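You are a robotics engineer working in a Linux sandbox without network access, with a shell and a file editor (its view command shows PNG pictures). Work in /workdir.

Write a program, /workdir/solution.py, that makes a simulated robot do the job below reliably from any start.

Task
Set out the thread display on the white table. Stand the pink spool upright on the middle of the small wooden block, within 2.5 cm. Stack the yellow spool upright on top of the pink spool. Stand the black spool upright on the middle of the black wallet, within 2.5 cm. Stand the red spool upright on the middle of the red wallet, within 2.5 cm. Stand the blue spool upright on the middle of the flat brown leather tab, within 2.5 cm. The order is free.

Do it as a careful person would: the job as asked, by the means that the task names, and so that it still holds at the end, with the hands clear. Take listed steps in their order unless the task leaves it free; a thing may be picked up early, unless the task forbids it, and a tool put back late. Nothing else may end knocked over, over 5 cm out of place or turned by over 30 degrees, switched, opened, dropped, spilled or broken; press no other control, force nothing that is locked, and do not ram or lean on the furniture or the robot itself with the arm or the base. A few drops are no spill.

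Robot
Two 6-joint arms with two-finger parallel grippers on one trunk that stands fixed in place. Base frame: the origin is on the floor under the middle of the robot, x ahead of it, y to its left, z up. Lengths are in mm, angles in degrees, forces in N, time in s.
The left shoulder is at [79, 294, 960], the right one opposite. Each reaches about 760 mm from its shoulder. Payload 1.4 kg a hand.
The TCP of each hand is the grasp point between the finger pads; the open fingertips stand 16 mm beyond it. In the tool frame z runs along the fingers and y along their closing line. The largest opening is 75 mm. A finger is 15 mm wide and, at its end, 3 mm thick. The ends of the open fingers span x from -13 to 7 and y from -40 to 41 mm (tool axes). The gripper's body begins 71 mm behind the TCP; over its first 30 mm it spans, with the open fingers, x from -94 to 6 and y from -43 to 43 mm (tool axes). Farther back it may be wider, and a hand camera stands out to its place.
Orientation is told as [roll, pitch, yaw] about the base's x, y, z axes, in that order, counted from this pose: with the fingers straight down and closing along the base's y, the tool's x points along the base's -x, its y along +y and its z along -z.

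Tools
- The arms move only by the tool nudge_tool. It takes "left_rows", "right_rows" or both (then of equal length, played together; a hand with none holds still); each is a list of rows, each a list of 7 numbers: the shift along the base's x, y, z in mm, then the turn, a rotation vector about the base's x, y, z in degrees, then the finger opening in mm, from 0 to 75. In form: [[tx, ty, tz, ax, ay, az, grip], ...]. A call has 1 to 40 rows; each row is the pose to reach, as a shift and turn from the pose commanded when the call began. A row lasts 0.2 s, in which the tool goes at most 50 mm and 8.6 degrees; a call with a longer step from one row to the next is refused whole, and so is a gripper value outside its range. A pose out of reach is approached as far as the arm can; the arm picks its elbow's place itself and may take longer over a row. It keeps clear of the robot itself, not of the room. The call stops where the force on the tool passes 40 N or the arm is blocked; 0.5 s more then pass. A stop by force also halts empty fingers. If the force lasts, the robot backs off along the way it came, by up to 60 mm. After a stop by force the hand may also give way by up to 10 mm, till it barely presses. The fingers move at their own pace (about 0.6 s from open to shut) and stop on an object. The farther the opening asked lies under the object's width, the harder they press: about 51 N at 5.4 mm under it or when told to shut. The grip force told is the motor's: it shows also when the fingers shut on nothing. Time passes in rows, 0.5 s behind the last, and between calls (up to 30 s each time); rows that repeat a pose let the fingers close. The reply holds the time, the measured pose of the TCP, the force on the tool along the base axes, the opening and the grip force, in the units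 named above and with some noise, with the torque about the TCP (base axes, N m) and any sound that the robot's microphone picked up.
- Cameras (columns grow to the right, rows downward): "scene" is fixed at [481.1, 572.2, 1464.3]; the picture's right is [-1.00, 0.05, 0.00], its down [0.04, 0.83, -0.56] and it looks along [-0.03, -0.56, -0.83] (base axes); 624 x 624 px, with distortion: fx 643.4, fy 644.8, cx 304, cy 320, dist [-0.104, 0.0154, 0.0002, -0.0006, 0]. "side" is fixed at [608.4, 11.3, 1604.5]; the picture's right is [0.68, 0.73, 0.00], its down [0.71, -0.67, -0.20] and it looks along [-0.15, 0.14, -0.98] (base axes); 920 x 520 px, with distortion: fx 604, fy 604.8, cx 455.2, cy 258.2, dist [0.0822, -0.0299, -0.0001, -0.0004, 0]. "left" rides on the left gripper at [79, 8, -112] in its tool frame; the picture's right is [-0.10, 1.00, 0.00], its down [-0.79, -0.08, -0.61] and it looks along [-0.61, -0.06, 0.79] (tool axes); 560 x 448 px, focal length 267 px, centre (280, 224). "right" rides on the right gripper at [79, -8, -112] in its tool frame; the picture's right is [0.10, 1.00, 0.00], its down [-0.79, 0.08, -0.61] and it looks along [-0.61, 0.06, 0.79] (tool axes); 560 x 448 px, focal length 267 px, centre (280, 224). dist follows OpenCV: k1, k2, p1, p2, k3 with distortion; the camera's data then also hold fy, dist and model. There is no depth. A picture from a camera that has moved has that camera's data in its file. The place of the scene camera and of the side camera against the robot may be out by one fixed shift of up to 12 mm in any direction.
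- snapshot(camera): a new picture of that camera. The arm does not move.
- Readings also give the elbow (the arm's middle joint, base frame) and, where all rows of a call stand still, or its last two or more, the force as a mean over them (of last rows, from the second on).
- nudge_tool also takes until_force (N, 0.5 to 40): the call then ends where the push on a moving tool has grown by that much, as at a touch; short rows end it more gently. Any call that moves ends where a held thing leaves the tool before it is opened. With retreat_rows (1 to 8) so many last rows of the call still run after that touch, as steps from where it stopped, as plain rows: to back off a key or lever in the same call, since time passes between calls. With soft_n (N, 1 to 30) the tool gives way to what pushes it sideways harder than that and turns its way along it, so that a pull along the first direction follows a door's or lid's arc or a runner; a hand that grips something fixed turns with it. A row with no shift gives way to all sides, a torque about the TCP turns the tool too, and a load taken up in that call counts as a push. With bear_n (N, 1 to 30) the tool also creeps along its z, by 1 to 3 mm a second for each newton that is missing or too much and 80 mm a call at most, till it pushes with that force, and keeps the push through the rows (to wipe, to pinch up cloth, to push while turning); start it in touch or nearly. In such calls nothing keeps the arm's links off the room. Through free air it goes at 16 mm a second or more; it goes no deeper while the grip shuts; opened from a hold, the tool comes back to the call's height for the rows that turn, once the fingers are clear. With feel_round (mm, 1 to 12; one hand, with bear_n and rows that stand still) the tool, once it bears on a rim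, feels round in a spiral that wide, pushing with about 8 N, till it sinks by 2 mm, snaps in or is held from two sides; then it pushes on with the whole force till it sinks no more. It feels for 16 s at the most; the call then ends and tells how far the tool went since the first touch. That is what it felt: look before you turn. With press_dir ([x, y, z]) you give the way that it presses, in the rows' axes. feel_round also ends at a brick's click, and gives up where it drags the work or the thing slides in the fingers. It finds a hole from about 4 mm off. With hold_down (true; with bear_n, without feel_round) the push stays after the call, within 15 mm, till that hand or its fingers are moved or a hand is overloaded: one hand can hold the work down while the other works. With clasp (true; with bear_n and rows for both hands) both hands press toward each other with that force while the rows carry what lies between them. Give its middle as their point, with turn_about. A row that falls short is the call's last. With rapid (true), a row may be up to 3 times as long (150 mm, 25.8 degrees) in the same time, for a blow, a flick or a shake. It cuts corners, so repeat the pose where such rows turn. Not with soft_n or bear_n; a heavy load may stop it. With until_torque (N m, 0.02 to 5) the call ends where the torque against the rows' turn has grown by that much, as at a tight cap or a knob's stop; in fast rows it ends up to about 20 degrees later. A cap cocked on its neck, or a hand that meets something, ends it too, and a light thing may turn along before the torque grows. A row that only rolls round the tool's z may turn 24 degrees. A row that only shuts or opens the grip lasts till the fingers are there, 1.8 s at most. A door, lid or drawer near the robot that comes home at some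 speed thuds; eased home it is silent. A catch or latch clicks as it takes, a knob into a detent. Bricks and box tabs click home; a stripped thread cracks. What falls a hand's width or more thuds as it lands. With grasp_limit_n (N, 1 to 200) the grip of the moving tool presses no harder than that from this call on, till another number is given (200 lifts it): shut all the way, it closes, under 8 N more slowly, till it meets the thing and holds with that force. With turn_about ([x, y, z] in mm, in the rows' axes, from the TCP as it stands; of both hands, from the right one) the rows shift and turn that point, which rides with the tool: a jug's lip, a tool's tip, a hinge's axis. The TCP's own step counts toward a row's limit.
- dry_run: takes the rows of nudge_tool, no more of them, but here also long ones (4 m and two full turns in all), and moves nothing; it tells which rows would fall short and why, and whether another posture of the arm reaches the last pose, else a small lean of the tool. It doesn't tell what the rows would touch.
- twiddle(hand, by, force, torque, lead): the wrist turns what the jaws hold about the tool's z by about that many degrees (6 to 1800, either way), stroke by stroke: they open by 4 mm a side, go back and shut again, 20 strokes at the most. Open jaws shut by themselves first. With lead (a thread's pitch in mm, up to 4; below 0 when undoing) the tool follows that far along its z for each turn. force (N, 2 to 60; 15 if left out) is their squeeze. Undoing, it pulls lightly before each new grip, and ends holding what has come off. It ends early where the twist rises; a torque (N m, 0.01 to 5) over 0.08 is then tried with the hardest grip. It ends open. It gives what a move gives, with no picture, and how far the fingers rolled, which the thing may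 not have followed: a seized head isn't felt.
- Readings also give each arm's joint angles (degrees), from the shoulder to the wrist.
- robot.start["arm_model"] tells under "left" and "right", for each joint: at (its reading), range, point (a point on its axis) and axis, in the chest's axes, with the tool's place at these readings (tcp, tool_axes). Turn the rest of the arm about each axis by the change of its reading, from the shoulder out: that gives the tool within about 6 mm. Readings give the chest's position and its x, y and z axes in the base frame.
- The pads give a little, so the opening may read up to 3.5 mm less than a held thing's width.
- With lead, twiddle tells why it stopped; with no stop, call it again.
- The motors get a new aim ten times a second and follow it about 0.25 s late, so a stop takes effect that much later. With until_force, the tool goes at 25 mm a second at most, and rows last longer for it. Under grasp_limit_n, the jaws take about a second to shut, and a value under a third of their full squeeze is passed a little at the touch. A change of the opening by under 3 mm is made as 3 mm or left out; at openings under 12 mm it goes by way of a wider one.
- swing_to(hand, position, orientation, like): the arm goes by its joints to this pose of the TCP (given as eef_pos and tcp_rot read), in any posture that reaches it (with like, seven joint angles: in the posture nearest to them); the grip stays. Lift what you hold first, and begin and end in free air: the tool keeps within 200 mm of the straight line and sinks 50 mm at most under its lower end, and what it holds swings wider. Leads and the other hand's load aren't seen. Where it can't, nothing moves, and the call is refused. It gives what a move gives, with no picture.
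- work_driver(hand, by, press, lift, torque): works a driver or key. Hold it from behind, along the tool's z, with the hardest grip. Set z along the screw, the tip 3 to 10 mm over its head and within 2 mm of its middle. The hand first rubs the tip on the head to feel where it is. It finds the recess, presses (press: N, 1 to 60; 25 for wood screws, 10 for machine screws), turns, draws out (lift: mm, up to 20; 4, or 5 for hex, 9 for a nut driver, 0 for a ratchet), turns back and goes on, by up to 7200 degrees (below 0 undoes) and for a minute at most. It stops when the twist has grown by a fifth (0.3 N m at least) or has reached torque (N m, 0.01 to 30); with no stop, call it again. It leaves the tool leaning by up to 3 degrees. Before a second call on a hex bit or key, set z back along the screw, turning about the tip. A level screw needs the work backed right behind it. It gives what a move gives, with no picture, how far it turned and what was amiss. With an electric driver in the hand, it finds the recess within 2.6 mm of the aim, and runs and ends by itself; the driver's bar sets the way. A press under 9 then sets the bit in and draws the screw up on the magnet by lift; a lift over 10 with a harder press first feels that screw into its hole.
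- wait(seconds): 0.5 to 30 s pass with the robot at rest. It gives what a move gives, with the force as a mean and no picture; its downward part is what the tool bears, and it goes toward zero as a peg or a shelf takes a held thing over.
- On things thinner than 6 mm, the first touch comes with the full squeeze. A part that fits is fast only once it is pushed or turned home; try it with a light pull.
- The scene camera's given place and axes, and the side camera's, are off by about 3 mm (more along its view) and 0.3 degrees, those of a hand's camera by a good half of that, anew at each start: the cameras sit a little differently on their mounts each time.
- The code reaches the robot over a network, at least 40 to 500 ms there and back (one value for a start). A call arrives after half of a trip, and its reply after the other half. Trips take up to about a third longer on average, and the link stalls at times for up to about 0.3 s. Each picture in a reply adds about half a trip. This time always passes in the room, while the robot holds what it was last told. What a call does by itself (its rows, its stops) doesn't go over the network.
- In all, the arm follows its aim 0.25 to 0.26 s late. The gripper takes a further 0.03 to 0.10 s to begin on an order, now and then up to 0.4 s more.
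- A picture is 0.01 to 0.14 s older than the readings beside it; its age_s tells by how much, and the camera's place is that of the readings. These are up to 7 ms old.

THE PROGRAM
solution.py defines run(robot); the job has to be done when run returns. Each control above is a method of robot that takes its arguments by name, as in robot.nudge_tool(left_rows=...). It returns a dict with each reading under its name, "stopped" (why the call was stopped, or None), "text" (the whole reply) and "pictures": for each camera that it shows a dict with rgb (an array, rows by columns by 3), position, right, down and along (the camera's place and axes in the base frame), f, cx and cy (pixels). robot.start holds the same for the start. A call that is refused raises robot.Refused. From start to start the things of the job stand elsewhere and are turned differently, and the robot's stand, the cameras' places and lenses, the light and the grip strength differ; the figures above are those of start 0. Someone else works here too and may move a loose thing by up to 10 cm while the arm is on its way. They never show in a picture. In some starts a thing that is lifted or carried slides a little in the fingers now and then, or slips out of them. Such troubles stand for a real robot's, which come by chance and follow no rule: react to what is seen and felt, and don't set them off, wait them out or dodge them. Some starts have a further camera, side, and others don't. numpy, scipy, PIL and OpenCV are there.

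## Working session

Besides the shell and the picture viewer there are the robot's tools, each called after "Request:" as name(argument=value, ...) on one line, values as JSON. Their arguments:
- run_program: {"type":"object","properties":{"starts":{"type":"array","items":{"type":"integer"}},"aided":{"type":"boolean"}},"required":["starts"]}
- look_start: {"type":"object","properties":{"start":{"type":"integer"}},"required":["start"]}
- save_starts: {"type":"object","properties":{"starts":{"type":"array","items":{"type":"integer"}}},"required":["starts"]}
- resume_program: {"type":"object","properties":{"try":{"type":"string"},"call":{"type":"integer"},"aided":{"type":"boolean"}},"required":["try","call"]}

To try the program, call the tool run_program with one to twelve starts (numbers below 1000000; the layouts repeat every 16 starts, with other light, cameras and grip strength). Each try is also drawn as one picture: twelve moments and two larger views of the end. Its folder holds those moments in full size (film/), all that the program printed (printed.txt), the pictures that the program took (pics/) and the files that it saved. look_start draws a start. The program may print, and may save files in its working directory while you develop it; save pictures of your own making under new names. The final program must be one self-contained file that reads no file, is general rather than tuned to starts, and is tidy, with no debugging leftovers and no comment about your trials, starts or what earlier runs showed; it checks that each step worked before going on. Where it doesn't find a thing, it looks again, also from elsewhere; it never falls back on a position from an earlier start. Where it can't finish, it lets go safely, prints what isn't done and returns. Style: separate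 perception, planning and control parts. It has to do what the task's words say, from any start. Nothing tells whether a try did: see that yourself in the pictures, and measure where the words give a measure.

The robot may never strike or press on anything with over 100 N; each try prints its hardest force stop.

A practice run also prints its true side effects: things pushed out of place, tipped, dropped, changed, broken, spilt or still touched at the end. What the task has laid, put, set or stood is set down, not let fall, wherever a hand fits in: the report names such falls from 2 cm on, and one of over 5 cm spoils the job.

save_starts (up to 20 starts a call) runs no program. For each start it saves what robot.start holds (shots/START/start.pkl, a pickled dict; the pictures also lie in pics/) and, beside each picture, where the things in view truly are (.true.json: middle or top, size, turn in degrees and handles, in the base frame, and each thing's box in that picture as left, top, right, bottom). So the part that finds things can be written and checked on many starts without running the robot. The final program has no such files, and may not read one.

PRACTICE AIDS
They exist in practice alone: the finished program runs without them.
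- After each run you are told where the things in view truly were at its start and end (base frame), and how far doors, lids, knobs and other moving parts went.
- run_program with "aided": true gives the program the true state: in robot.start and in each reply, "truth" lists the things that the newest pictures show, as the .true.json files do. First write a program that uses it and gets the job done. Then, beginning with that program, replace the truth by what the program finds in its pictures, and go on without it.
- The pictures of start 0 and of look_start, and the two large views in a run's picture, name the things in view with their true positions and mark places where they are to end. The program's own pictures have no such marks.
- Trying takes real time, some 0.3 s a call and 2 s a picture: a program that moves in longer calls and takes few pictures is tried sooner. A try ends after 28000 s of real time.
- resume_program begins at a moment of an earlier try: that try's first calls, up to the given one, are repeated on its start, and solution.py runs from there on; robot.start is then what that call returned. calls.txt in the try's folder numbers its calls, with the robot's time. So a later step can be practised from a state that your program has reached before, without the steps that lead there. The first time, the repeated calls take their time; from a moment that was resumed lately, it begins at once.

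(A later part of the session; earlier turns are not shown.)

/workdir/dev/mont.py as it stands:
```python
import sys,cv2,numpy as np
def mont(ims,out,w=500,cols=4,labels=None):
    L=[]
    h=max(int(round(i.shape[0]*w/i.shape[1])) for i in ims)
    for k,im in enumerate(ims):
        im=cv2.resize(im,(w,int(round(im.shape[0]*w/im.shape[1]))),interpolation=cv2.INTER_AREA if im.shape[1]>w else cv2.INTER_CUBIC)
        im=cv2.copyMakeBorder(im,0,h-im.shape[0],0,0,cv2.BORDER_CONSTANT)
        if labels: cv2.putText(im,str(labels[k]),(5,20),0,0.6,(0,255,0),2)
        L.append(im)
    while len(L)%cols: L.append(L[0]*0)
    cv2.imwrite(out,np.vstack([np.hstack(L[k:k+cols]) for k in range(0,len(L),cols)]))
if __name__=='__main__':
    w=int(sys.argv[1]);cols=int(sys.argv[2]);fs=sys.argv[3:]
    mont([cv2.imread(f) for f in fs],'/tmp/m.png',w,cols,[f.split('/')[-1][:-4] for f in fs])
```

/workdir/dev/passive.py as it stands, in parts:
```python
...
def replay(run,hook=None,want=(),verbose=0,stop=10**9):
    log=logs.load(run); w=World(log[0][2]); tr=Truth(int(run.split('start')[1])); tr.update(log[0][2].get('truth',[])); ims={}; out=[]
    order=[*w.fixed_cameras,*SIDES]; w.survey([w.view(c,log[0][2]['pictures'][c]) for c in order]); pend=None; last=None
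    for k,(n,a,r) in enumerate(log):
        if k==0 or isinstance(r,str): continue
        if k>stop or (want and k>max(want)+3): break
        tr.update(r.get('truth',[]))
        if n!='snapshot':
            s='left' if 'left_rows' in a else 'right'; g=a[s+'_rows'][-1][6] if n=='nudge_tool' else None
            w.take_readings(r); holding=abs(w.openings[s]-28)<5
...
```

Request:
run_program(starts=[0,2,29,31,25,28,10,11], aided=true)

```text
start 0: the program ran to its end; ended at 275 s after 176 calls; force stops 0; side effects: none; picture: runs/014_start0/film.png
truly, at the start (base frame, mm): thread spool middle [470.0, 180.0, 678.0], turned 46.0 degrees; wooden riser block middle [600.0, 270.0, 695.0], turned -142.0 degrees; thread spool middle [463.0, 67.0, 678.0], turned -171.0 degrees; thread spool middle [574.0, 120.0, 678.0], turned -83.0 degrees; leather wallet middle [726.0, 112.0, 662.0], turned -85.0 degrees; thread spool middle [557.0, -13.0, 678.0], turned -39.0 degrees; leather wallet middle [720.0, -20.0, 662.0], turned 180.0 degrees; thread spool middle [470.0, -20.0, 678.0], turned 180.0 degrees; leather cuff tab middle [490.0, -100.0, 651.0], turned 180.0 degrees; loafer middle [505.0, -310.0, 692.0], turned -48.0 degrees; trainer middle [642.0, 515.0, 1023.0], turned -52.0 degrees
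truly, at the end (base frame, mm): thread spool middle [611.0, 271.0, 768.0], turned 42.0 degrees; wooden riser block middle [600.0, 270.0, 695.0], turned -142.0 degrees; thread spool middle [612.0, 271.0, 824.0], turned -153.0 degrees; thread spool middle [724.0, 109.0, 701.0], turned -87.0 degrees; leather wallet middle [727.0, 112.0, 662.0], turned -85.0 degrees; thread spool middle [728.0, -22.0, 701.0], turned -54.0 degrees; leather wallet middle [725.0, -18.0, 662.0], turned -180.0 degrees; thread spool middle [499.0, -109.0, 681.0], turned -170.0 degrees; leather cuff tab middle [490.0, -100.0, 651.0], turned 180.0 degrees; loafer middle [505.0, -310.0, 692.0], turned -48.0 degrees; trainer middle [642.0, 515.0, 1023.0], turned -52.0 degrees; slipper middle [665.0, -210.0, 690.0], turned -40.0 degrees
Taking the red spool with the right hand.
Standing the red spool on the red wallet.
Taking the black spool with the left hand.
Standing the black spool on the black wallet.
Setback: the black spool has slid in the fingers.
Standing the black spool on the black wallet.
Setback: the black spool has slid in the fingers.
Standing the black spool on the black wallet.
Setback: the black spool has slid in the fingers.
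Standing the black spool on the black wallet.
Taking the blue spool with the left hand.
Standing the blue spool on the leather tab.
Taking the pink spool with the left hand.
Standing the pink spool on the wooden block.
Taking the yellow spool with the left hand.
Setback: the yellow spool is not where it was.
Taking the yellow spool with the left hand.
Standing the yellow spool on the pink spool.
All five spools stand in their places.
cpu 63 calls 177

start 2: the program ran to its end; ended at 379 s after 227 calls; force stops 0; side effects: none; picture: runs/014_start2/film.png
truly, at the start (base frame, mm): thread spool middle [428.0, 125.0, 678.0], turned 152.0 degrees; wooden riser block middle [550.0, 220.0, 695.0], turned -142.0 degrees; thread spool middle [412.0, 28.0, 678.0], turned 22.0 degrees; thread spool middle [566.0, 49.0, 678.0], turned -82.0 degrees; leather wallet middle [704.0, 54.0, 662.0], turned -28.0 degrees; thread spool middle [541.0, -84.0, 678.0], turned 65.0 degrees; leather wallet middle [670.0, -70.0, 662.0], turned 180.0 degrees; thread spool middle [424.0, -75.0, 678.0], turned 40.0 degrees; leather cuff tab middle [440.0, -150.0, 651.0], turned 180.0 degrees; trainer middle [592.0, 465.0, 1023.0], turned -52.0 degrees
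truly, at the end (base frame, mm): thread spool middle [565.0, 216.0, 768.0], turned 165.0 degrees; wooden riser block middle [550.0, 220.0, 695.0], turned -142.0 degrees; thread spool middle [572.0, 216.0, 824.0], turned 61.0 degrees; thread spool middle [724.0, 48.0, 701.0], turned -114.0 degrees; leather wallet middle [717.0, 49.0, 662.0], turned -28.0 degrees; thread spool middle [664.0, -71.0, 701.0], turned 63.0 degrees; leather wallet middle [670.0, -70.0, 662.0], turned 180.0 degrees; thread spool middle [443.0, -157.0, 681.0], turned 28.0 degrees; leather cuff tab middle [440.0, -150.0, 651.0], turned 180.0 degrees; loafer middle [455.0, -360.0, 692.0], turned -48.0 degrees; trainer middle [592.0, 465.0, 1023.0], turned -52.0 degrees; slipper middle [615.0, -260.0, 690.0], turned -40.0 degrees
Taking the red spool with the right hand.
Standing the red spool on the red wallet.
Taking the black spool with the left hand.
Standing the black spool on the black wallet.
Setback: the black spool has come down off the middle.
Standing the black spool on the black wallet.
Taking the blue spool with the left hand.
Standing the blue spool on the leather tab.
Taking the pink spool with the left hand.
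Setback: the pink spool is not where it was.
Taking the pink spool with the left hand.
Setback: the pink spool is not where it was.
Taking the pink spool with the left hand.
Setback: the pink spool is not where it was.
Taking the pink spool with the left hand.
Setback: the pink spool is not where it was.
Taking the pink spool with the left hand.
Setback: the pink spool is not where it was.
Taking the pink spool with the left hand.
Standing the pink spool on the wooden block.
Taking the yellow spool with the left hand.
Standing the yellow spool on the pink spool.
All five spools stand in their places.
cpu 106 calls 228

start 29: the program ran to its end; ended at 318 s after 157 calls; force stops 0; side effects: none; picture: runs/014_start29/film.png
truly, at the start (base frame, mm): thread spool middle [476.0, 86.0, 678.0], turned 81.0 degrees; wooden riser block middle [600.0, 170.0, 695.0], turned -142.0 degrees; thread spool middle [473.0, -35.0, 678.0], turned 0.0 degrees; thread spool middle [611.0, 2.0, 678.0], turned 109.0 degrees; leather wallet middle [720.0, 10.0, 662.0], turned 180.0 degrees; thread spool middle [612.0, -116.0, 678.0], turned -32.0 degrees; leather wallet middle [720.0, -120.0, 662.0], turned 180.0 degrees; thread spool middle [474.0, -105.0, 678.0], turned 84.0 degrees; leather cuff tab middle [490.0, -200.0, 651.0], turned 180.0 degrees; trainer middle [642.0, 415.0, 1023.0], turned -52.0 degrees; pair of denim shorts middle [450.0, 650.0, 631.0], its own corners [[560.0, 743.0, 652.0], [408.0, 749.0, 552.0], [405.0, 552.0, 553.0], [563.0, 551.0, 651.0]], 61% lying open; loafer middle [505.0, -410.0, 692.0], turned -48.0 degrees
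truly, at the end (base frame, mm): thread spool middle [612.0, 167.0, 768.0], turned 90.0 degrees; wooden riser block middle [600.0, 170.0, 695.0], turned -142.0 degrees; thread spool middle [612.0, 166.0, 824.0], turned 24.0 degrees; thread spool middle [729.0, 7.0, 701.0], turned 86.0 degrees; leather wallet middle [724.0, 8.0, 662.0], turned -180.0 degrees; thread spool middle [729.0, -122.0, 701.0], turned -35.0 degrees; leather wallet middle [720.0, -120.0, 662.0], turned 180.0 degrees; thread spool middle [500.0, -200.0, 681.0], turned 48.0 degrees; leather cuff tab middle [490.0, -200.0, 651.0], turned 180.0 degrees; loafer middle [505.0, -410.0, 692.0], turned -48.0 degrees; trainer middle [642.0, 415.0, 1023.0], turned -52.0 degrees; slipper middle [665.0, -310.0, 690.0], turned -40.0 degrees
Taking the red spool with the right hand.
Standing the red spool on the red wallet.
Taking the blue spool with the right hand.
Standing the blue spool on the leather tab.
Taking the pink spool with the left hand.
Standing the pink spool on the wooden block.
Taking the yellow spool with the left hand.
Standing the yellow spool on the pink spool.
Taking the black spool with the left hand.
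Standing the black spool on the black wallet.
Setback: the black spool is not where it was.
All five spools stand in their places.
cpu 68 calls 158

start 31: the program ran to its end; ended at 253 s after 145 calls; force stops 0; side effects: none; picture: runs/014_start31/film.png
truly, at the start (base frame, mm): thread spool middle [429.0, 152.0, 678.0], turned -30.0 degrees; wooden riser block middle [550.0, 220.0, 695.0], turned -142.0 degrees; thread spool middle [430.0, 25.0, 678.0], turned 0.0 degrees; thread spool middle [538.0, 87.0, 678.0], turned -75.0 degrees; leather wallet middle [724.0, 90.0, 662.0], turned -30.0 degrees; thread spool middle [498.0, -36.0, 678.0], turned -156.0 degrees; leather wallet middle [670.0, -70.0, 662.0], turned 180.0 degrees; thread spool middle [430.0, -74.0, 678.0], turned -29.0 degrees; leather cuff tab middle [440.0, -150.0, 651.0], turned 180.0 degrees; trainer middle [592.0, 465.0, 1023.0], turned -52.0 degrees; pair of denim shorts middle [400.0, 700.0, 631.0], its own corners [[510.0, 793.0, 652.0], [358.0, 799.0, 552.0], [355.0, 602.0, 553.0], [513.0, 602.0, 651.0]], 61% lying open; loafer middle [455.0, -360.0, 692.0], turned -48.0 degrees; slipper middle [615.0, -260.0, 690.0], turned -40.0 degrees
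truly, at the end (base frame, mm): thread spool middle [562.0, 217.0, 768.0], turned -18.0 degrees; wooden riser block middle [550.0, 220.0, 695.0], turned -142.0 degrees; thread spool middle [565.0, 217.0, 824.0], turned 27.0 degrees; thread spool middle [724.0, 93.0, 701.0], turned -125.0 degrees; leather wallet middle [724.0, 90.0, 662.0], turned -30.0 degrees; thread spool middle [667.0, -74.0, 701.0], turned 162.0 degrees; leather wallet middle [670.0, -70.0, 662.0], turned 180.0 degrees; thread spool middle [442.0, -151.0, 681.0], turned -16.0 degrees; leather cuff tab middle [440.0, -150.0, 651.0], turned 180.0 degrees; loafer middle [455.0, -360.0, 692.0], turned -48.0 degrees; trainer middle [592.0, 465.0, 1023.0], turned -52.0 degrees; slipper middle [615.0, -260.0, 690.0], turned -40.0 degrees
Taking the red spool with the right hand.
Standing the red spool on the red wallet.
Taking the black spool with the left hand.
Standing the black spool on the black wallet.
Taking the blue spool with the left hand.
Standing the blue spool on the leather tab.
Taking the pink spool with the left hand.
Standing the pink spool on the wooden block.
Taking the yellow spool with the left hand.
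Standing the yellow spool on the pink spool.
All five spools stand in their places.
cpu 45 calls 146

start 25: the program ran to its end; ended at 250 s after 155 calls; force stops 0; side effects: none; picture: runs/014_start25/film.png
truly, at the start (base frame, mm): thread spool middle [437.0, 44.0, 678.0], turned -87.0 degrees; wooden riser block middle [550.0, 170.0, 695.0], turned -142.0 degrees; thread spool middle [427.0, -44.0, 678.0], turned -89.0 degrees; thread spool middle [551.0, -18.0, 678.0], turned -64.0 degrees; leather wallet middle [670.0, 10.0, 662.0], turned 180.0 degrees; thread spool middle [538.0, -107.0, 678.0], turned -99.0 degrees; leather wallet middle [670.0, -120.0, 662.0], turned 180.0 degrees; thread spool middle [435.0, -126.0, 678.0], turned 76.0 degrees; leather cuff tab middle [440.0, -200.0, 651.0], turned 180.0 degrees; loafer middle [455.0, -410.0, 692.0], turned -48.0 degrees; trainer middle [592.0, 415.0, 1023.0], turned -52.0 degrees; slipper middle [615.0, -310.0, 690.0], turned -40.0 degrees
truly, at the end (base frame, mm): thread spool middle [561.0, 168.0, 768.0], turned -67.0 degrees; wooden riser block middle [550.0, 170.0, 695.0], turned -142.0 degrees; thread spool middle [561.0, 167.0, 824.0], turned -60.0 degrees; thread spool middle [695.0, 21.0, 701.0], turned -107.0 degrees; leather wallet middle [681.0, 15.0, 662.0], turned -180.0 degrees; thread spool middle [675.0, -122.0, 701.0], turned -128.0 degrees; leather wallet middle [670.0, -120.0, 662.0], turned 180.0 degrees; thread spool middle [448.0, -211.0, 681.0], turned 73.0 degrees; leather cuff tab middle [440.0, -201.0, 651.0], turned 180.0 degrees; trainer middle [592.0, 415.0, 1023.0], turned -52.0 degrees; loafer middle [455.0, -410.0, 692.0],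 turned -48.0 degrees; slipper middle [615.0, -310.0, 690.0], turned -40.0 degrees
Taking the red spool with the right hand.
Standing the red spool on the red wallet.
Taking the black spool with the right hand.
Standing the black spool on the black wallet.
Taking the blue spool with the left hand.
Standing the blue spool on the leather tab.
Taking the pink spool with the left hand.
Standing the pink spool on the wooden block.
Taking the yellow spool with the left hand.
Standing the yellow spool on the pink spool.
All five spools stand in their places.
cpu 47 calls 156

start 28: the program ran to its end; ended at 258 s after 153 calls; force stops 0; side effects: none; picture: runs/014_start28/film.png
truly, at the start (base frame, mm): thread spool middle [432.0, 77.0, 678.0], turned 78.0 degrees; wooden riser block middle [550.0, 170.0, 695.0], turned -142.0 degrees; thread spool middle [425.0, -16.0, 678.0], turned -10.0 degrees; thread spool middle [558.0, 3.0, 678.0], turned -179.0 degrees; leather wallet middle [670.0, 10.0, 662.0], turned 180.0 degrees; thread spool middle [530.0, -117.0, 678.0], turned -39.0 degrees; leather wallet middle [670.0, -120.0, 662.0], turned 180.0 degrees; thread spool middle [430.0, -140.0, 678.0], turned 23.0 degrees; leather cuff tab middle [409.0, -203.0, 651.0], turned -116.0 degrees; loafer middle [455.0, -410.0, 692.0], turned -48.0 degrees; trainer middle [592.0, 415.0, 1023.0], turned -52.0 degrees; slipper middle [615.0, -310.0, 690.0], turned -40.0 degrees
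truly, at the end (base frame, mm): thread spool middle [559.0, 168.0, 768.0], turned 93.0 degrees; wooden riser block middle [550.0, 170.0, 695.0], turned -142.0 degrees; thread spool middle [558.0, 168.0, 824.0], turned 10.0 degrees; thread spool middle [671.0, 8.0, 701.0], turned 139.0 degrees; leather wallet middle [670.0, 10.0, 662.0], turned 180.0 degrees; thread spool middle [678.0, -121.0, 701.0], turned -62.0 degrees; leather wallet middle [670.0, -120.0, 662.0], turned 180.0 degrees; thread spool middle [417.0, -214.0, 681.0], turned -4.0 degrees; leather cuff tab middle [409.0, -203.0, 651.0], turned -116.0 degrees; loafer middle [455.0, -410.0, 692.0], turned -48.0 degrees; trainer middle [592.0, 415.0, 1023.0], turned -52.0 degrees; slipper middle [615.0, -310.0, 690.0], turned -40.0 degrees
Taking the red spool with the right hand.
Standing the red spool on the red wallet.
Taking the black spool with the right hand.
Standing the black spool on the black wallet.
Taking the blue spool with the left hand.
Standing the blue spool on the leather tab.
Taking the pink spool with the left hand.
Standing the pink spool on the wooden block.
Taking the yellow spool with the left hand.
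Standing the yellow spool on the pink spool.
All five spools stand in their places.
cpu 47 calls 154

start 10: the program ran to its end; ended at 311 s after 166 calls; force stops 0; side effects: none; picture: runs/014_start10/film.png
truly, at the start (base frame, mm): thread spool middle [420.0, 84.0, 678.0], turned -72.0 degrees; wooden riser block middle [550.0, 170.0, 695.0], turned -142.0 degrees; thread spool middle [440.0, 1.0, 678.0], turned 89.0 degrees; thread spool middle [531.0, 17.0, 678.0], turned 47.0 degrees; leather wallet middle [682.0, 19.0, 662.0], turned 8.0 degrees; thread spool middle [533.0, -119.0, 678.0], turned -77.0 degrees; leather wallet middle [670.0, -120.0, 662.0], turned 180.0 degrees; thread spool middle [427.0, -115.0, 678.0], turned -118.0 degrees; leather cuff tab middle [440.0, -200.0, 651.0], turned 180.0 degrees; trainer middle [592.0, 415.0, 1023.0], turned -52.0 degrees
truly, at the end (base frame, mm): thread spool middle [562.0, 169.0, 768.0], turned -52.0 degrees; wooden riser block middle [550.0, 170.0, 695.0], turned -142.0 degrees; thread spool middle [563.0, 168.0, 824.0], turned 128.0 degrees; thread spool middle [687.0, 21.0, 701.0], turned -8.0 degrees; leather wallet middle [682.0, 19.0, 662.0], turned 8.0 degrees; thread spool middle [686.0, -118.0, 701.0], turned -91.0 degrees; leather wallet middle [670.0, -120.0, 662.0], turned 180.0 degrees; thread spool middle [449.0, -212.0, 681.0], turned -106.0 degrees; leather cuff tab middle [440.0, -200.0, 651.0], turned -180.0 degrees; loafer middle [455.0, -410.0, 692.0], turned -48.0 degrees; trainer middle [592.0, 415.0, 1023.0], turned -52.0 degrees; slipper middle [615.0, -310.0, 690.0], turned -40.0 degrees
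Taking the red spool with the right hand.
Standing the red spool on the red wallet.
Taking the black spool with the right hand.
Standing the black spool on the black wallet.
Taking the blue spool with the left hand.
Setback: the blue spool is not where it was.
Taking the pink spool with the left hand.
Standing the pink spool on the wooden block.
Taking the yellow spool with the left hand.
Standing the yellow spool on the pink spool.
Taking the blue spool with the left hand.
Standing the blue spool on the leather tab.
All five spools stand in their places.
cpu 48 calls 167

start 11: the program ran to its end; ended at 405 s after 235 calls; force stops 0; side effects: none; picture: runs/014_start11/film.png
truly, at the start (base frame, mm): thread spool middle [394.0, 139.0, 678.0], turned -67.0 degrees; wooden riser block middle [550.0, 220.0, 695.0], turned -142.0 degrees; thread spool middle [413.0, 34.0, 678.0], turned -179.0 degrees; thread spool middle [520.0, 68.0, 678.0], turned 171.0 degrees; leather wallet middle [652.0, 76.0, 662.0], turned 180.0 degrees; thread spool middle [486.0, -44.0, 678.0], turned 35.0 degrees; leather wallet middle [670.0, -70.0, 662.0], turned 180.0 degrees; thread spool middle [405.0, -60.0, 678.0], turned 152.0 degrees; leather cuff tab middle [440.0, -150.0, 651.0], turned 180.0 degrees; loafer middle [455.0, -360.0, 692.0], turned -48.0 degrees; trainer middle [592.0, 465.0, 1023.0], turned -52.0 degrees; slipper middle [615.0, -260.0, 690.0], turned -40.0 degrees
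truly, at the end (base frame, mm): thread spool middle [566.0, 218.0, 768.0], turned -104.0 degrees; wooden riser block middle [551.0, 220.0, 695.0], turned -142.0 degrees; thread spool middle [569.0, 217.0, 824.0], turned -167.0 degrees; thread spool middle [667.0, 72.0, 701.0], turned 170.0 degrees; leather wallet middle [652.0, 76.0, 662.0], turned 180.0 degrees; thread spool middle [684.0, -69.0, 701.0], turned 25.0 degrees; leather wallet middle [670.0, -70.0, 662.0], turned 180.0 degrees; thread spool middle [447.0, -157.0, 681.0], turned 140.0 degrees; leather cuff tab middle [440.0, -150.0, 651.0], turned 180.0 degrees; loafer middle [455.0, -360.0, 692.0], turned -48.0 degrees; trainer middle [592.0, 465.0, 1023.0], turned -52.0 degrees; slipper middle [615.0, -260.0, 690.0], turned -40.0 degrees
Taking the red spool with the right hand.
Standing the red spool on the red wallet.
Taking the black spool with the left hand.
Standing the black spool on the black wallet.
Taking the blue spool with the left hand.
Standing the blue spool on the leather tab.
Taking the pink spool with the left hand.
Setback: the pink spool is not where it was.
Taking the pink spool with the left hand.
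Standing the pink spool on the wooden block.
Setback: the pink spool has come down off the middle.
Standing the pink spool on the wooden block.
Setback: the pink spool has come down off the middle.
Standing the pink spool on the wooden block.
Setback: the pink spool has come down off the middle.
Standing the pink spool on the table.
Taking the pink spool with the left hand.
Standing the pink spool on the wooden block.
Taking the yellow spool with the left hand.
Standing the yellow spool on the pink spool.
All five spools stand in their places.
cpu 80 calls 236
```

```bash
cd /workdir/runs; grep -H lowered 014_*/trace.txt | cut -c5-12,25-120 | tr -s ' '; sed -n 1,200p 014_start11/trace.txt | grep -A42 "Standing the pink" | head -50 | cut -c1-170
```

```text
start0/t lowered 4 calls, off target [ 8. -1.9 3.5] tilt 7.1
start0/t lowered 2 calls, off target [-1.6 -2. 2.2] tilt 2.9
start0/t lowered 4 calls, off target [ 7.9 -8.2 1.7] tilt 1.5
start0/t lowered 4 calls, off target [8. 1. 2.3] tilt 3.8
start0/t lowered 2 calls, off target [ 2.2 0.3 -0.5] tilt 0.3
start10/ lowered 4 calls, off target [14.9 3.6 2.5] tilt 3.4
start10/ lowered 2 calls, off target [5.3 1.1 1.8] tilt 1.7
start10/ lowered 4 calls, off target [10.4 -0.1 3.7] tilt 4.5
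start10/ lowered 2 calls, off target [ 1.2 -0.7 -0.2] tilt 0.9
start10/ lowered 4 calls, off target [ 8.5 -10.6 1.9] tilt 3.2
start11/ lowered 4 calls, off target [11.5 1.5 2.3] tilt 3.2
start11/ lowered 4 calls, off target [12.7 -2.8 1.8] tilt 2.6
start11/ lowered 4 calls, off target [ 6.8 -7.5 1.1] tilt 1.1
start11/ lowered 12 calls, off target [35.4 -3.1 4.7] tilt 6.2
start11/ lowered 8 calls, off target [30.6 -2.5 4.2] tilt 5.3
start11/ lowered 8 calls, off target [30. -3.1 4.6] tilt 6.8
start11/ lowered 4 calls, off target [ 5.8 -4.4 1.1] tilt 0.3
start11/ lowered 4 calls, off target [ 9.1 -1.4 3.5] tilt 3.8
start11/ lowered 3 calls, off target [ 3.4 -0.8 -0.6] tilt 0.6
start2/t lowered 3 calls, off target [ 2.8 0.5 -0.6] tilt 1.0
start2/t lowered 8 calls, off target [ 27.3 -13. 3.9] tilt 5.7
start2/t lowered 4 calls, off target [ 9.5 -4.7 2.4] tilt 7.6
start2/t lowered 4 calls, off target [ 2.8 -5.6 1.7] tilt 2.0
start2/t lowered 4 calls, off target [12.1 -2.2 3.6] tilt 4.1
start2/t lowered 3 calls, off target [ 6.8 -0.3 0.8] tilt 2.2
start25/ lowered 4 calls, off target [9.2 1. 1.6] tilt 1.5
start25/ lowered 8 calls, off target [23.4 10.4 2.5] tilt 5.1
start25/ lowered 4 calls, off target [ 6.8 -9.5 2.6] tilt 2.8
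start25/ lowered 4 calls, off target [11. -0.3 2.7] tilt 3.7
start25/ lowered 2 calls, off target [ 0.1 -2.1 -0.7] tilt 0.4
start28/ lowered 4 calls, off target [7.8 0.5 1.7] tilt 1.2
start28/ lowered 4 calls, off target [6.7 2.6 2.2] tilt 3.4
start28/ lowered 4 calls, off target [ 8.4 -11. 1.2] tilt 1.6
start28/ lowered 4 calls, off target [ 8.3 -1.3 2.4] tilt 3.4
start28/ lowered 3 calls, off target [-0.7 -0.4 -0.5] tilt 0.7
start29/ lowered 4 calls, off target [4.8 0.2 2.4] tilt 2.4
start29/ lowered 4 calls, off target [9.2 0.6 1.4] tilt 2.6
start29/ lowered 4 calls, off target [ 8.2 -2.5 2.5] tilt 2.8
start29/ lowered 2 calls, off target [ 0.7 -0.7 0.2] tilt 0.4
start29/ lowered 4 calls, off target [13. -3.2 2.9] tilt 4.6
start31/ lowered 2 calls, off target [-2.6 -3.3 0.7] tilt 4.6
start31/ lowered 2 calls, off target [2.7 0.6 0.8] tilt 0.8
start31/ lowered 2 calls, off target [0.8 0.1 1.6] tilt 1.3
start31/ lowered 4 calls, off target [ 8.4 -2.5 4. ] tilt 4.2
start31/ lowered 2 calls, off target [1.7 0.1 0.5] tilt 0.5
Standing the pink spool on the wooden block.
      load True [-0.4  0.2  1.3] [-0.2  0.8  0.1] width 28.6
   [108] left tcp [555.3 217.8 164.8] redw:93/87 blaw:94/65 woob:84/70 reds:90/72 blas:88/61
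      load True [-0.8 -0.2 -1.2] [ 0.3 -2.3 -0.1] width 28.6
   [111] left tcp [556.2 220.4 134.2] redw:92/88 blaw:84/40 woob:80/73 reds:92/83 blas:89/75
      homed 3 calls, miss [ 4.  -0.3  0.3] [0.9 2.2 0.7] elbow 89
      load True [-0.4 -0.1 -0.1] [ 0.  -0.6 -0. ] width 28.6
   [115] left tcp [565.2 219.1 128.5] redw:92/88 blaw:78/33 woob:76/71 reds:91/84 blas:92/79
      load True [1.6 0.2 0. ] [-0.2  2.3  0.1] width 28.6
   [119] left tcp [574.6 217.8 128.6] redw:92/82 blaw:88/25 woob:83/69 reds:92/86 blas:91/77
      load True [ 1.4  0.2 -1.8] [ 0.   3.3 -0. ] width 28.6
   [123] left tcp [591.5 215.1 127.6] redw:92/66 blaw:86/15 woob:83/65 reds:92/91 blas:91/77
      lowered 12 calls, off target [35.4 -3.1  4.7] tilt 6.2
Setback: the pink spool has come down off the middle.
      load True [ 0.9  0.1 -0.4] [-0.2  1.2  0.1] width 28.6
   [128] survey missing ['pins'] new {}
Standing the pink spool on the wooden block.
      load True [-0.5 -0.1 -0.5] [ 0.1 -1.5 -0. ] width 28.6
   [130] left tcp [524.9 226.9 130.4] redw:91/88 blaw:86/37 woob:77/79 reds:91/82 blas:90/78
      load True [ 0.7 -0.1 -0.3] [-0.   0.8  0. ] width 28.6
   [132] left tcp [559.  220.4 136.9] redw:92/89 blaw:84/39 woob:80/71 reds:92/82 blas:89/77
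      homed 2 calls, miss [ 2.1 -1.  -2.7] [-0.1 -1.1  0.7] elbow 91
      load True [-0.3  0.  -0.2] [-0.1 -0.7  0. ] width 28.6
   [136] left tcp [568.8 218.5 128.1] redw:92/84 blaw:79/27 woob:79/70 reds:92/86 blas:92/79
      load True [0.  0.1 1. ] [ 0.   1.4 -0. ] width 28.6
   [140] left tcp [587.6 215.2 127.3] redw:93/67 blaw:87/13 woob:84/66 reds:92/90 blas:92/65
      lowered 8 calls, off target [30.6 -2.5  4.2] tilt 5.3
Setback: the pink spool has come down off the middle.
      load True [-0.3  0.1 -0.4] [ 0.  -0.9 -0. ] width 28.6
   [145] survey missing ['pins'] new {}
Standing the pink spool on the wooden block.
      load True [ 0.5 -0.1 -0.3] [ 0.   0.3 -0. ] width 28.6
   [147] left tcp [535.8 222.9 143.1] redw:92/88 blaw:90/46 woob:77/77 reds:91/81 blas:91/70
      load True [ 0.2 -0.2 -0.1] [ 0.   0.2 -0. ] width 28.6
   [149] left tcp [560.4 219.7 135.8] redw:92/88 blaw:85/37 woob:79/70 reds:91/84 blas:91/76
      homed 2 calls, miss [ 1.1 -0.2 -1.5] [-0.  -0.4  0.1] elbow 92
      load True [-0.4  0.1  0.2] [ 0.  -0.2 -0. ] width 28.6
   [153] left tcp [573.6 217.4 127.8] redw:92/79 blaw:78/22 woob:79/68 reds:92/88 blas:92/69
      load True [-0.9  0.1  0.9] [-0.1 -0.2  0.1] width 28.6
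   [157] left tcp [586.  215.2 127.4] redw:92/67 blaw:87/13 woob:83/66 reds:92/88 blas:93/61
      lowered 8 calls, off target [30.  -3.1  4.6] tilt 6.8
Setback: the pink spool has come down off the middle.
      load True [ 1.1 -0.2 -0.9] [ 0.1  0.5 -0.1] width 28.6
   [162] survey missing ['pins'] new {}
Standing the pink spool on the table.
      load True [0.1 0.1 2.6] [-0.2  3.6  0.1] width 28.6
   [164] left tcp [533.9  -9.1  56.8] redw:88/29 blaw:89/76 leat:88/72 blas:94/98 blus:94/99
      load True [-0.  -0.1  0.8] [ 0.1  1.1 -0. ] width 28.6
   [166] left tcp [544.  -17.5  44.1] redw:88/38 blaw:92/56 leat:88/35 blas:86/92 blus:91/90
      homed 2 calls, miss [ 0.2 -0.1  3.6] [-1.  -1.1  0.1] elbow 68
```

```bash
cd /workdir/runs && grep -A32 "Taking the black" 014_start0/trace.txt | cut -c1-150; echo; grep -B3 -A1 "not where" 014_start2/trace.txt 014_start29/trace.txt 014_start0/trace.txt 014_start1[01]/trace.txt -h| cut -c1-170
```

```text
Taking the black spool with the left hand.
   [38] left tcp [571.5 118.8 111.2] woob:86/54 redw:90/91 blaw:88/59 blas:94/99 reds:89/99
   [40] left tcp [573.1 115.7  87.7] woob:81/64 redw:87/93 blaw:90/42 blas:95/74 reds:85/99
      homed 2 calls, miss [ 2.4 -1.2  1.4] [-0.3 -0.3  0. ] elbow 102
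   [42] left tcp [574.1 114.3  43.1] woob:90/63 redw:79/97 blaw:74/43 blas:64/69 reds:81/99
      homed 2 calls, miss [ 0.9 -0.1  1. ] [-0.2 -0.1 -0.1] elbow 98
      load True [-0.3  0.8  0.8] [-0.1 -0.8  0.1] width 28.6
   [46] left tcp [573.  114.4  52.7] woob:88/66 redw:80/96 blaw:85/37 reds:80/95
Standing the black spool on the black wallet.
      load True [ 2.8 -0.1 -8.9] [ 0.1  0.5 -0.2] width 28.6
   [48] left tcp [718.4 104.5 105.9] redw:90/53 blaw:84/49 reds:91/99
Setback: the black spool has slid in the fingers.
      load True [ 0.3 -0.  -0.4] [ 0.1  0.7 -0.2] width 28.6
   [53] survey missing ['blas'] new {}
Standing the black spool on the black wallet.
      load True [-2.9  0.3  9.1] [-0.4 -0.5  0.7] width 28.6
   [55] left tcp [728.1 111.2 108.8] redw:85/43 blaw:87/39 reds:85/43
Setback: the black spool has slid in the fingers.
      load True [ 3.1 -0.3 -9.4] [ 0.5  1.  -0.8] width 28.6
   [60] survey missing ['blas'] new {}
Standing the black spool on the black wallet.
      load True [-1.1 -0.1  2.7] [-0.1 -1.   0.2] width 28.6
   [62] left tcp [730.2 107.3 106.7] redw:86/42 blaw:86/40 reds:85/50
      load True [-1.6  0.3  5.9] [-0.1  0.3  0.1] width 28.6
   [64] left tcp [729.3 106.1  81.1] redw:84/48 blaw:83/82 reds:90/90
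Setback: the black spool has slid in the fingers.
      load True [ 0.5  0.2 -1.8] [-0.   0.1  0. ] width 28.6
   [69] survey missing ['blas'] new {}
Standing the black spool on the black wallet.
      load True [-0.2 -0.1  0.8] [ 0.   0.1 -0. ] width 28.6
   [70] left tcp [729.4 107.  107.8] redw:86/42 blaw:82/39 reds:87/57
      load True [-0.5 -0.4  0.6] [-0.1 -1.3  0.1] width 28.6
   [73] left tcp [723.3 105.9  80.4] redw:86/48 blaw:80/89 reds:91/99

   [120] left tcp [426.  124.1  83.9] woob:91/71 redw:91/88 blaw:82/9 leat:79/64 pins:60/99 yels:94/99 reds:96/89 blus:95/99
      homed 2 calls, miss [-2.2  0.9 -0.7] [ 0.1  0.2 -0.3] elbow 123
   [122] left tcp [423.3 125.3  38.9] woob:91/58 redw:88/90 blaw:77/9 leat:76/58 pins:49/99 yels:94/84 reds:78/94 blus:95/99
Setback: the pink spool is not where it was.
   [127] survey missing [] new {'pins': [426.0, 123.0, 0.0, 0]}
--
   [131] left tcp [424.  125.3  82.1] woob:90/71 redw:91/88 blaw:77/10 leat:78/64 yels:94/99 reds:95/93 blus:95/99 pins:55/99
      homed 2 calls, miss [ 0.4 -0.8  1. ] [-0.4 -0.2  0.1] elbow 123
   [134] left tcp [424.3 124.2  37.3] woob:92/58 redw:87/91 blaw:78/9 leat:75/58 yels:94/84 reds:79/96 blus:95/99 pins:52/99
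Setback: the pink spool is not where it was.
   [139] survey missing [] new {'pins': [426.0, 123.0, 0.0, 0]}
--
   [143] left tcp [425.3 124.2  85.2] woob:90/71 redw:90/87 blaw:80/10 leat:79/66 yels:94/99 reds:95/93 blus:95/99 pins:59/99
      homed 2 calls, miss [-0.7  0.3 -2.1] [ 0.1  0.1 -0.2] elbow 123
   [145] left tcp [423.1 125.2  37.1] woob:91/57 redw:88/90 blaw:79/9 leat:77/58 yels:95/81 reds:76/87 blus:95/99 pins:49/99
Setback: the pink spool is not where it was.
   [150] survey missing [] new {'pins': [426.0, 123.0, 0.0, 0]}
--
Taking the pink spool with the left hand.
   [152] left tcp [422.1 126.  111.8] woob:89/76 redw:92/86 blaw:78/8 leat:81/66 yels:93/99 reds:94/84 blus:95/99 pins:60/99
   [154] left tcp [424.6 123.1  82.8] woob:91/70 redw:90/87 blaw:71/6 leat:78/65 yels:93/99 reds:95/91 blus:94/99 pins:50/99
Setback: the pink spool is not where it was.
   [159] survey missing [] new {'pins': [426.0, 123.0, 0.0, 0]}
--
   [163] left tcp [424.2 123.5  82.7] woob:91/70 redw:91/88 blaw:75/7 leat:78/66 yels:94/99 reds:94/93 blus:95/99 pins:56/99
      homed 2 calls, miss [0.6 1.  0.4] [0.1 0.1 0.1] elbow 123
   [166] left tcp [424.4 123.5  37.4] woob:92/57 redw:88/90 blaw:74/7 leat:75/59 yels:94/83 reds:78/93 blus:95/99 pins:51/99
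Setback: the pink spool is not where it was.
   [171] survey missing [] new {'pins': [426.0, 123.0, 0.0, 0]}
--
   [148] left tcp [720.3   9.4  69.9] redw:90/52 blaw:84/92 reds:95/96
      lowered 4 calls, off target [13.  -3.2  2.9] tilt 4.6
   [152] left tcp [705.4  16.2  88.5] redw:91/68 blaw:79/70 reds:92/99 blas:40/99
Setback: the black spool is not where it was.
   [157] survey missing [] new {'blas': [732.0, 6.0, 24.0, 0]}
--
PICK cost 0.2 pitch 38 yaw -22 table 1.0
Taking the yellow spool with the left hand.
   [143] left tcp [462.   65.4 107. ] woob:93/46 redw:88/84 blaw:94/78 leat:83/79 yels:0/99 reds:90/96 blas:94/84 blus:91/99
Setback: the yellow spool is not where it was.
   [148] survey missing [] new {'yels': [523.0, 73.0, -0.0, 0]}
--
PICK cost 0.2 pitch 45 yaw -41 table 2.9
Taking the blue spool with the left hand.
   [70] left tcp [ 421.6 -110.9  107.5] redw:92/91 blaw:94/36 leat:94/88 blus:0/99 reds:94/99
Setback: the blue spool is not where it was.
   [75] survey missing [] new {'blus': [452.0, -58.0, 0.0, 0]}
--
PICK cost 0.3 pitch 30 yaw -26 table 0.2
Taking the pink spool with the left hand.
   [91] left tcp [389.7 142.5 112.2] redw:87/79 blaw:88/55 leat:77/72 pins:0/99 yels:91/99 woob:81/90 reds:91/90 blas:86/72 blus:91/99
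Setback: the pink spool is not where it was.
   [96] survey missing [] new {'pins': [450.0, 193.0, -0.0, 0]}
```

```bash
cd /workdir/dev && export OMP_NUM_THREADS=1; sed -i 's/    log=logs.load(run); w=World/    log=logs.load(run); w=World/' passive.py; (DRAW=46,48,55,62 W=700 python3 passive.py 014_start0; cp /tmp/m.png /tmp/m1.png) ; DRAW=120,122 W=700 python3 passive.py 014_start2; python3 -c "
import cv2,numpy as np
cv2.imwrite('/tmp/m.png',np.vstack([cv2.imread('/tmp/m1.png'),cv2.imread('/tmp/m.png')]))"
```

```text
reds last look: err xyz, height, tilt, true tilt: -2 -2 3 2 7 6  mean [-1.5 -1.6  2.9  1.5  7.1  6. ]
reds last look: err xyz, height, tilt, true tilt: 3 -0 -2 2 1 1  mean [ 2.7 -0.3 -2.1  1.5  1.   1. ]
blas last look: err xyz, height, tilt, true tilt: -3 -1 2 2 8 7  mean [-2.9 -1.3  1.7  1.5  7.6  7. ]
blus last look: err xyz, height, tilt, true tilt: -1 2 1 0 2 1  mean [-0.8  2.2  1.2  0.5  2.   1. ]
```

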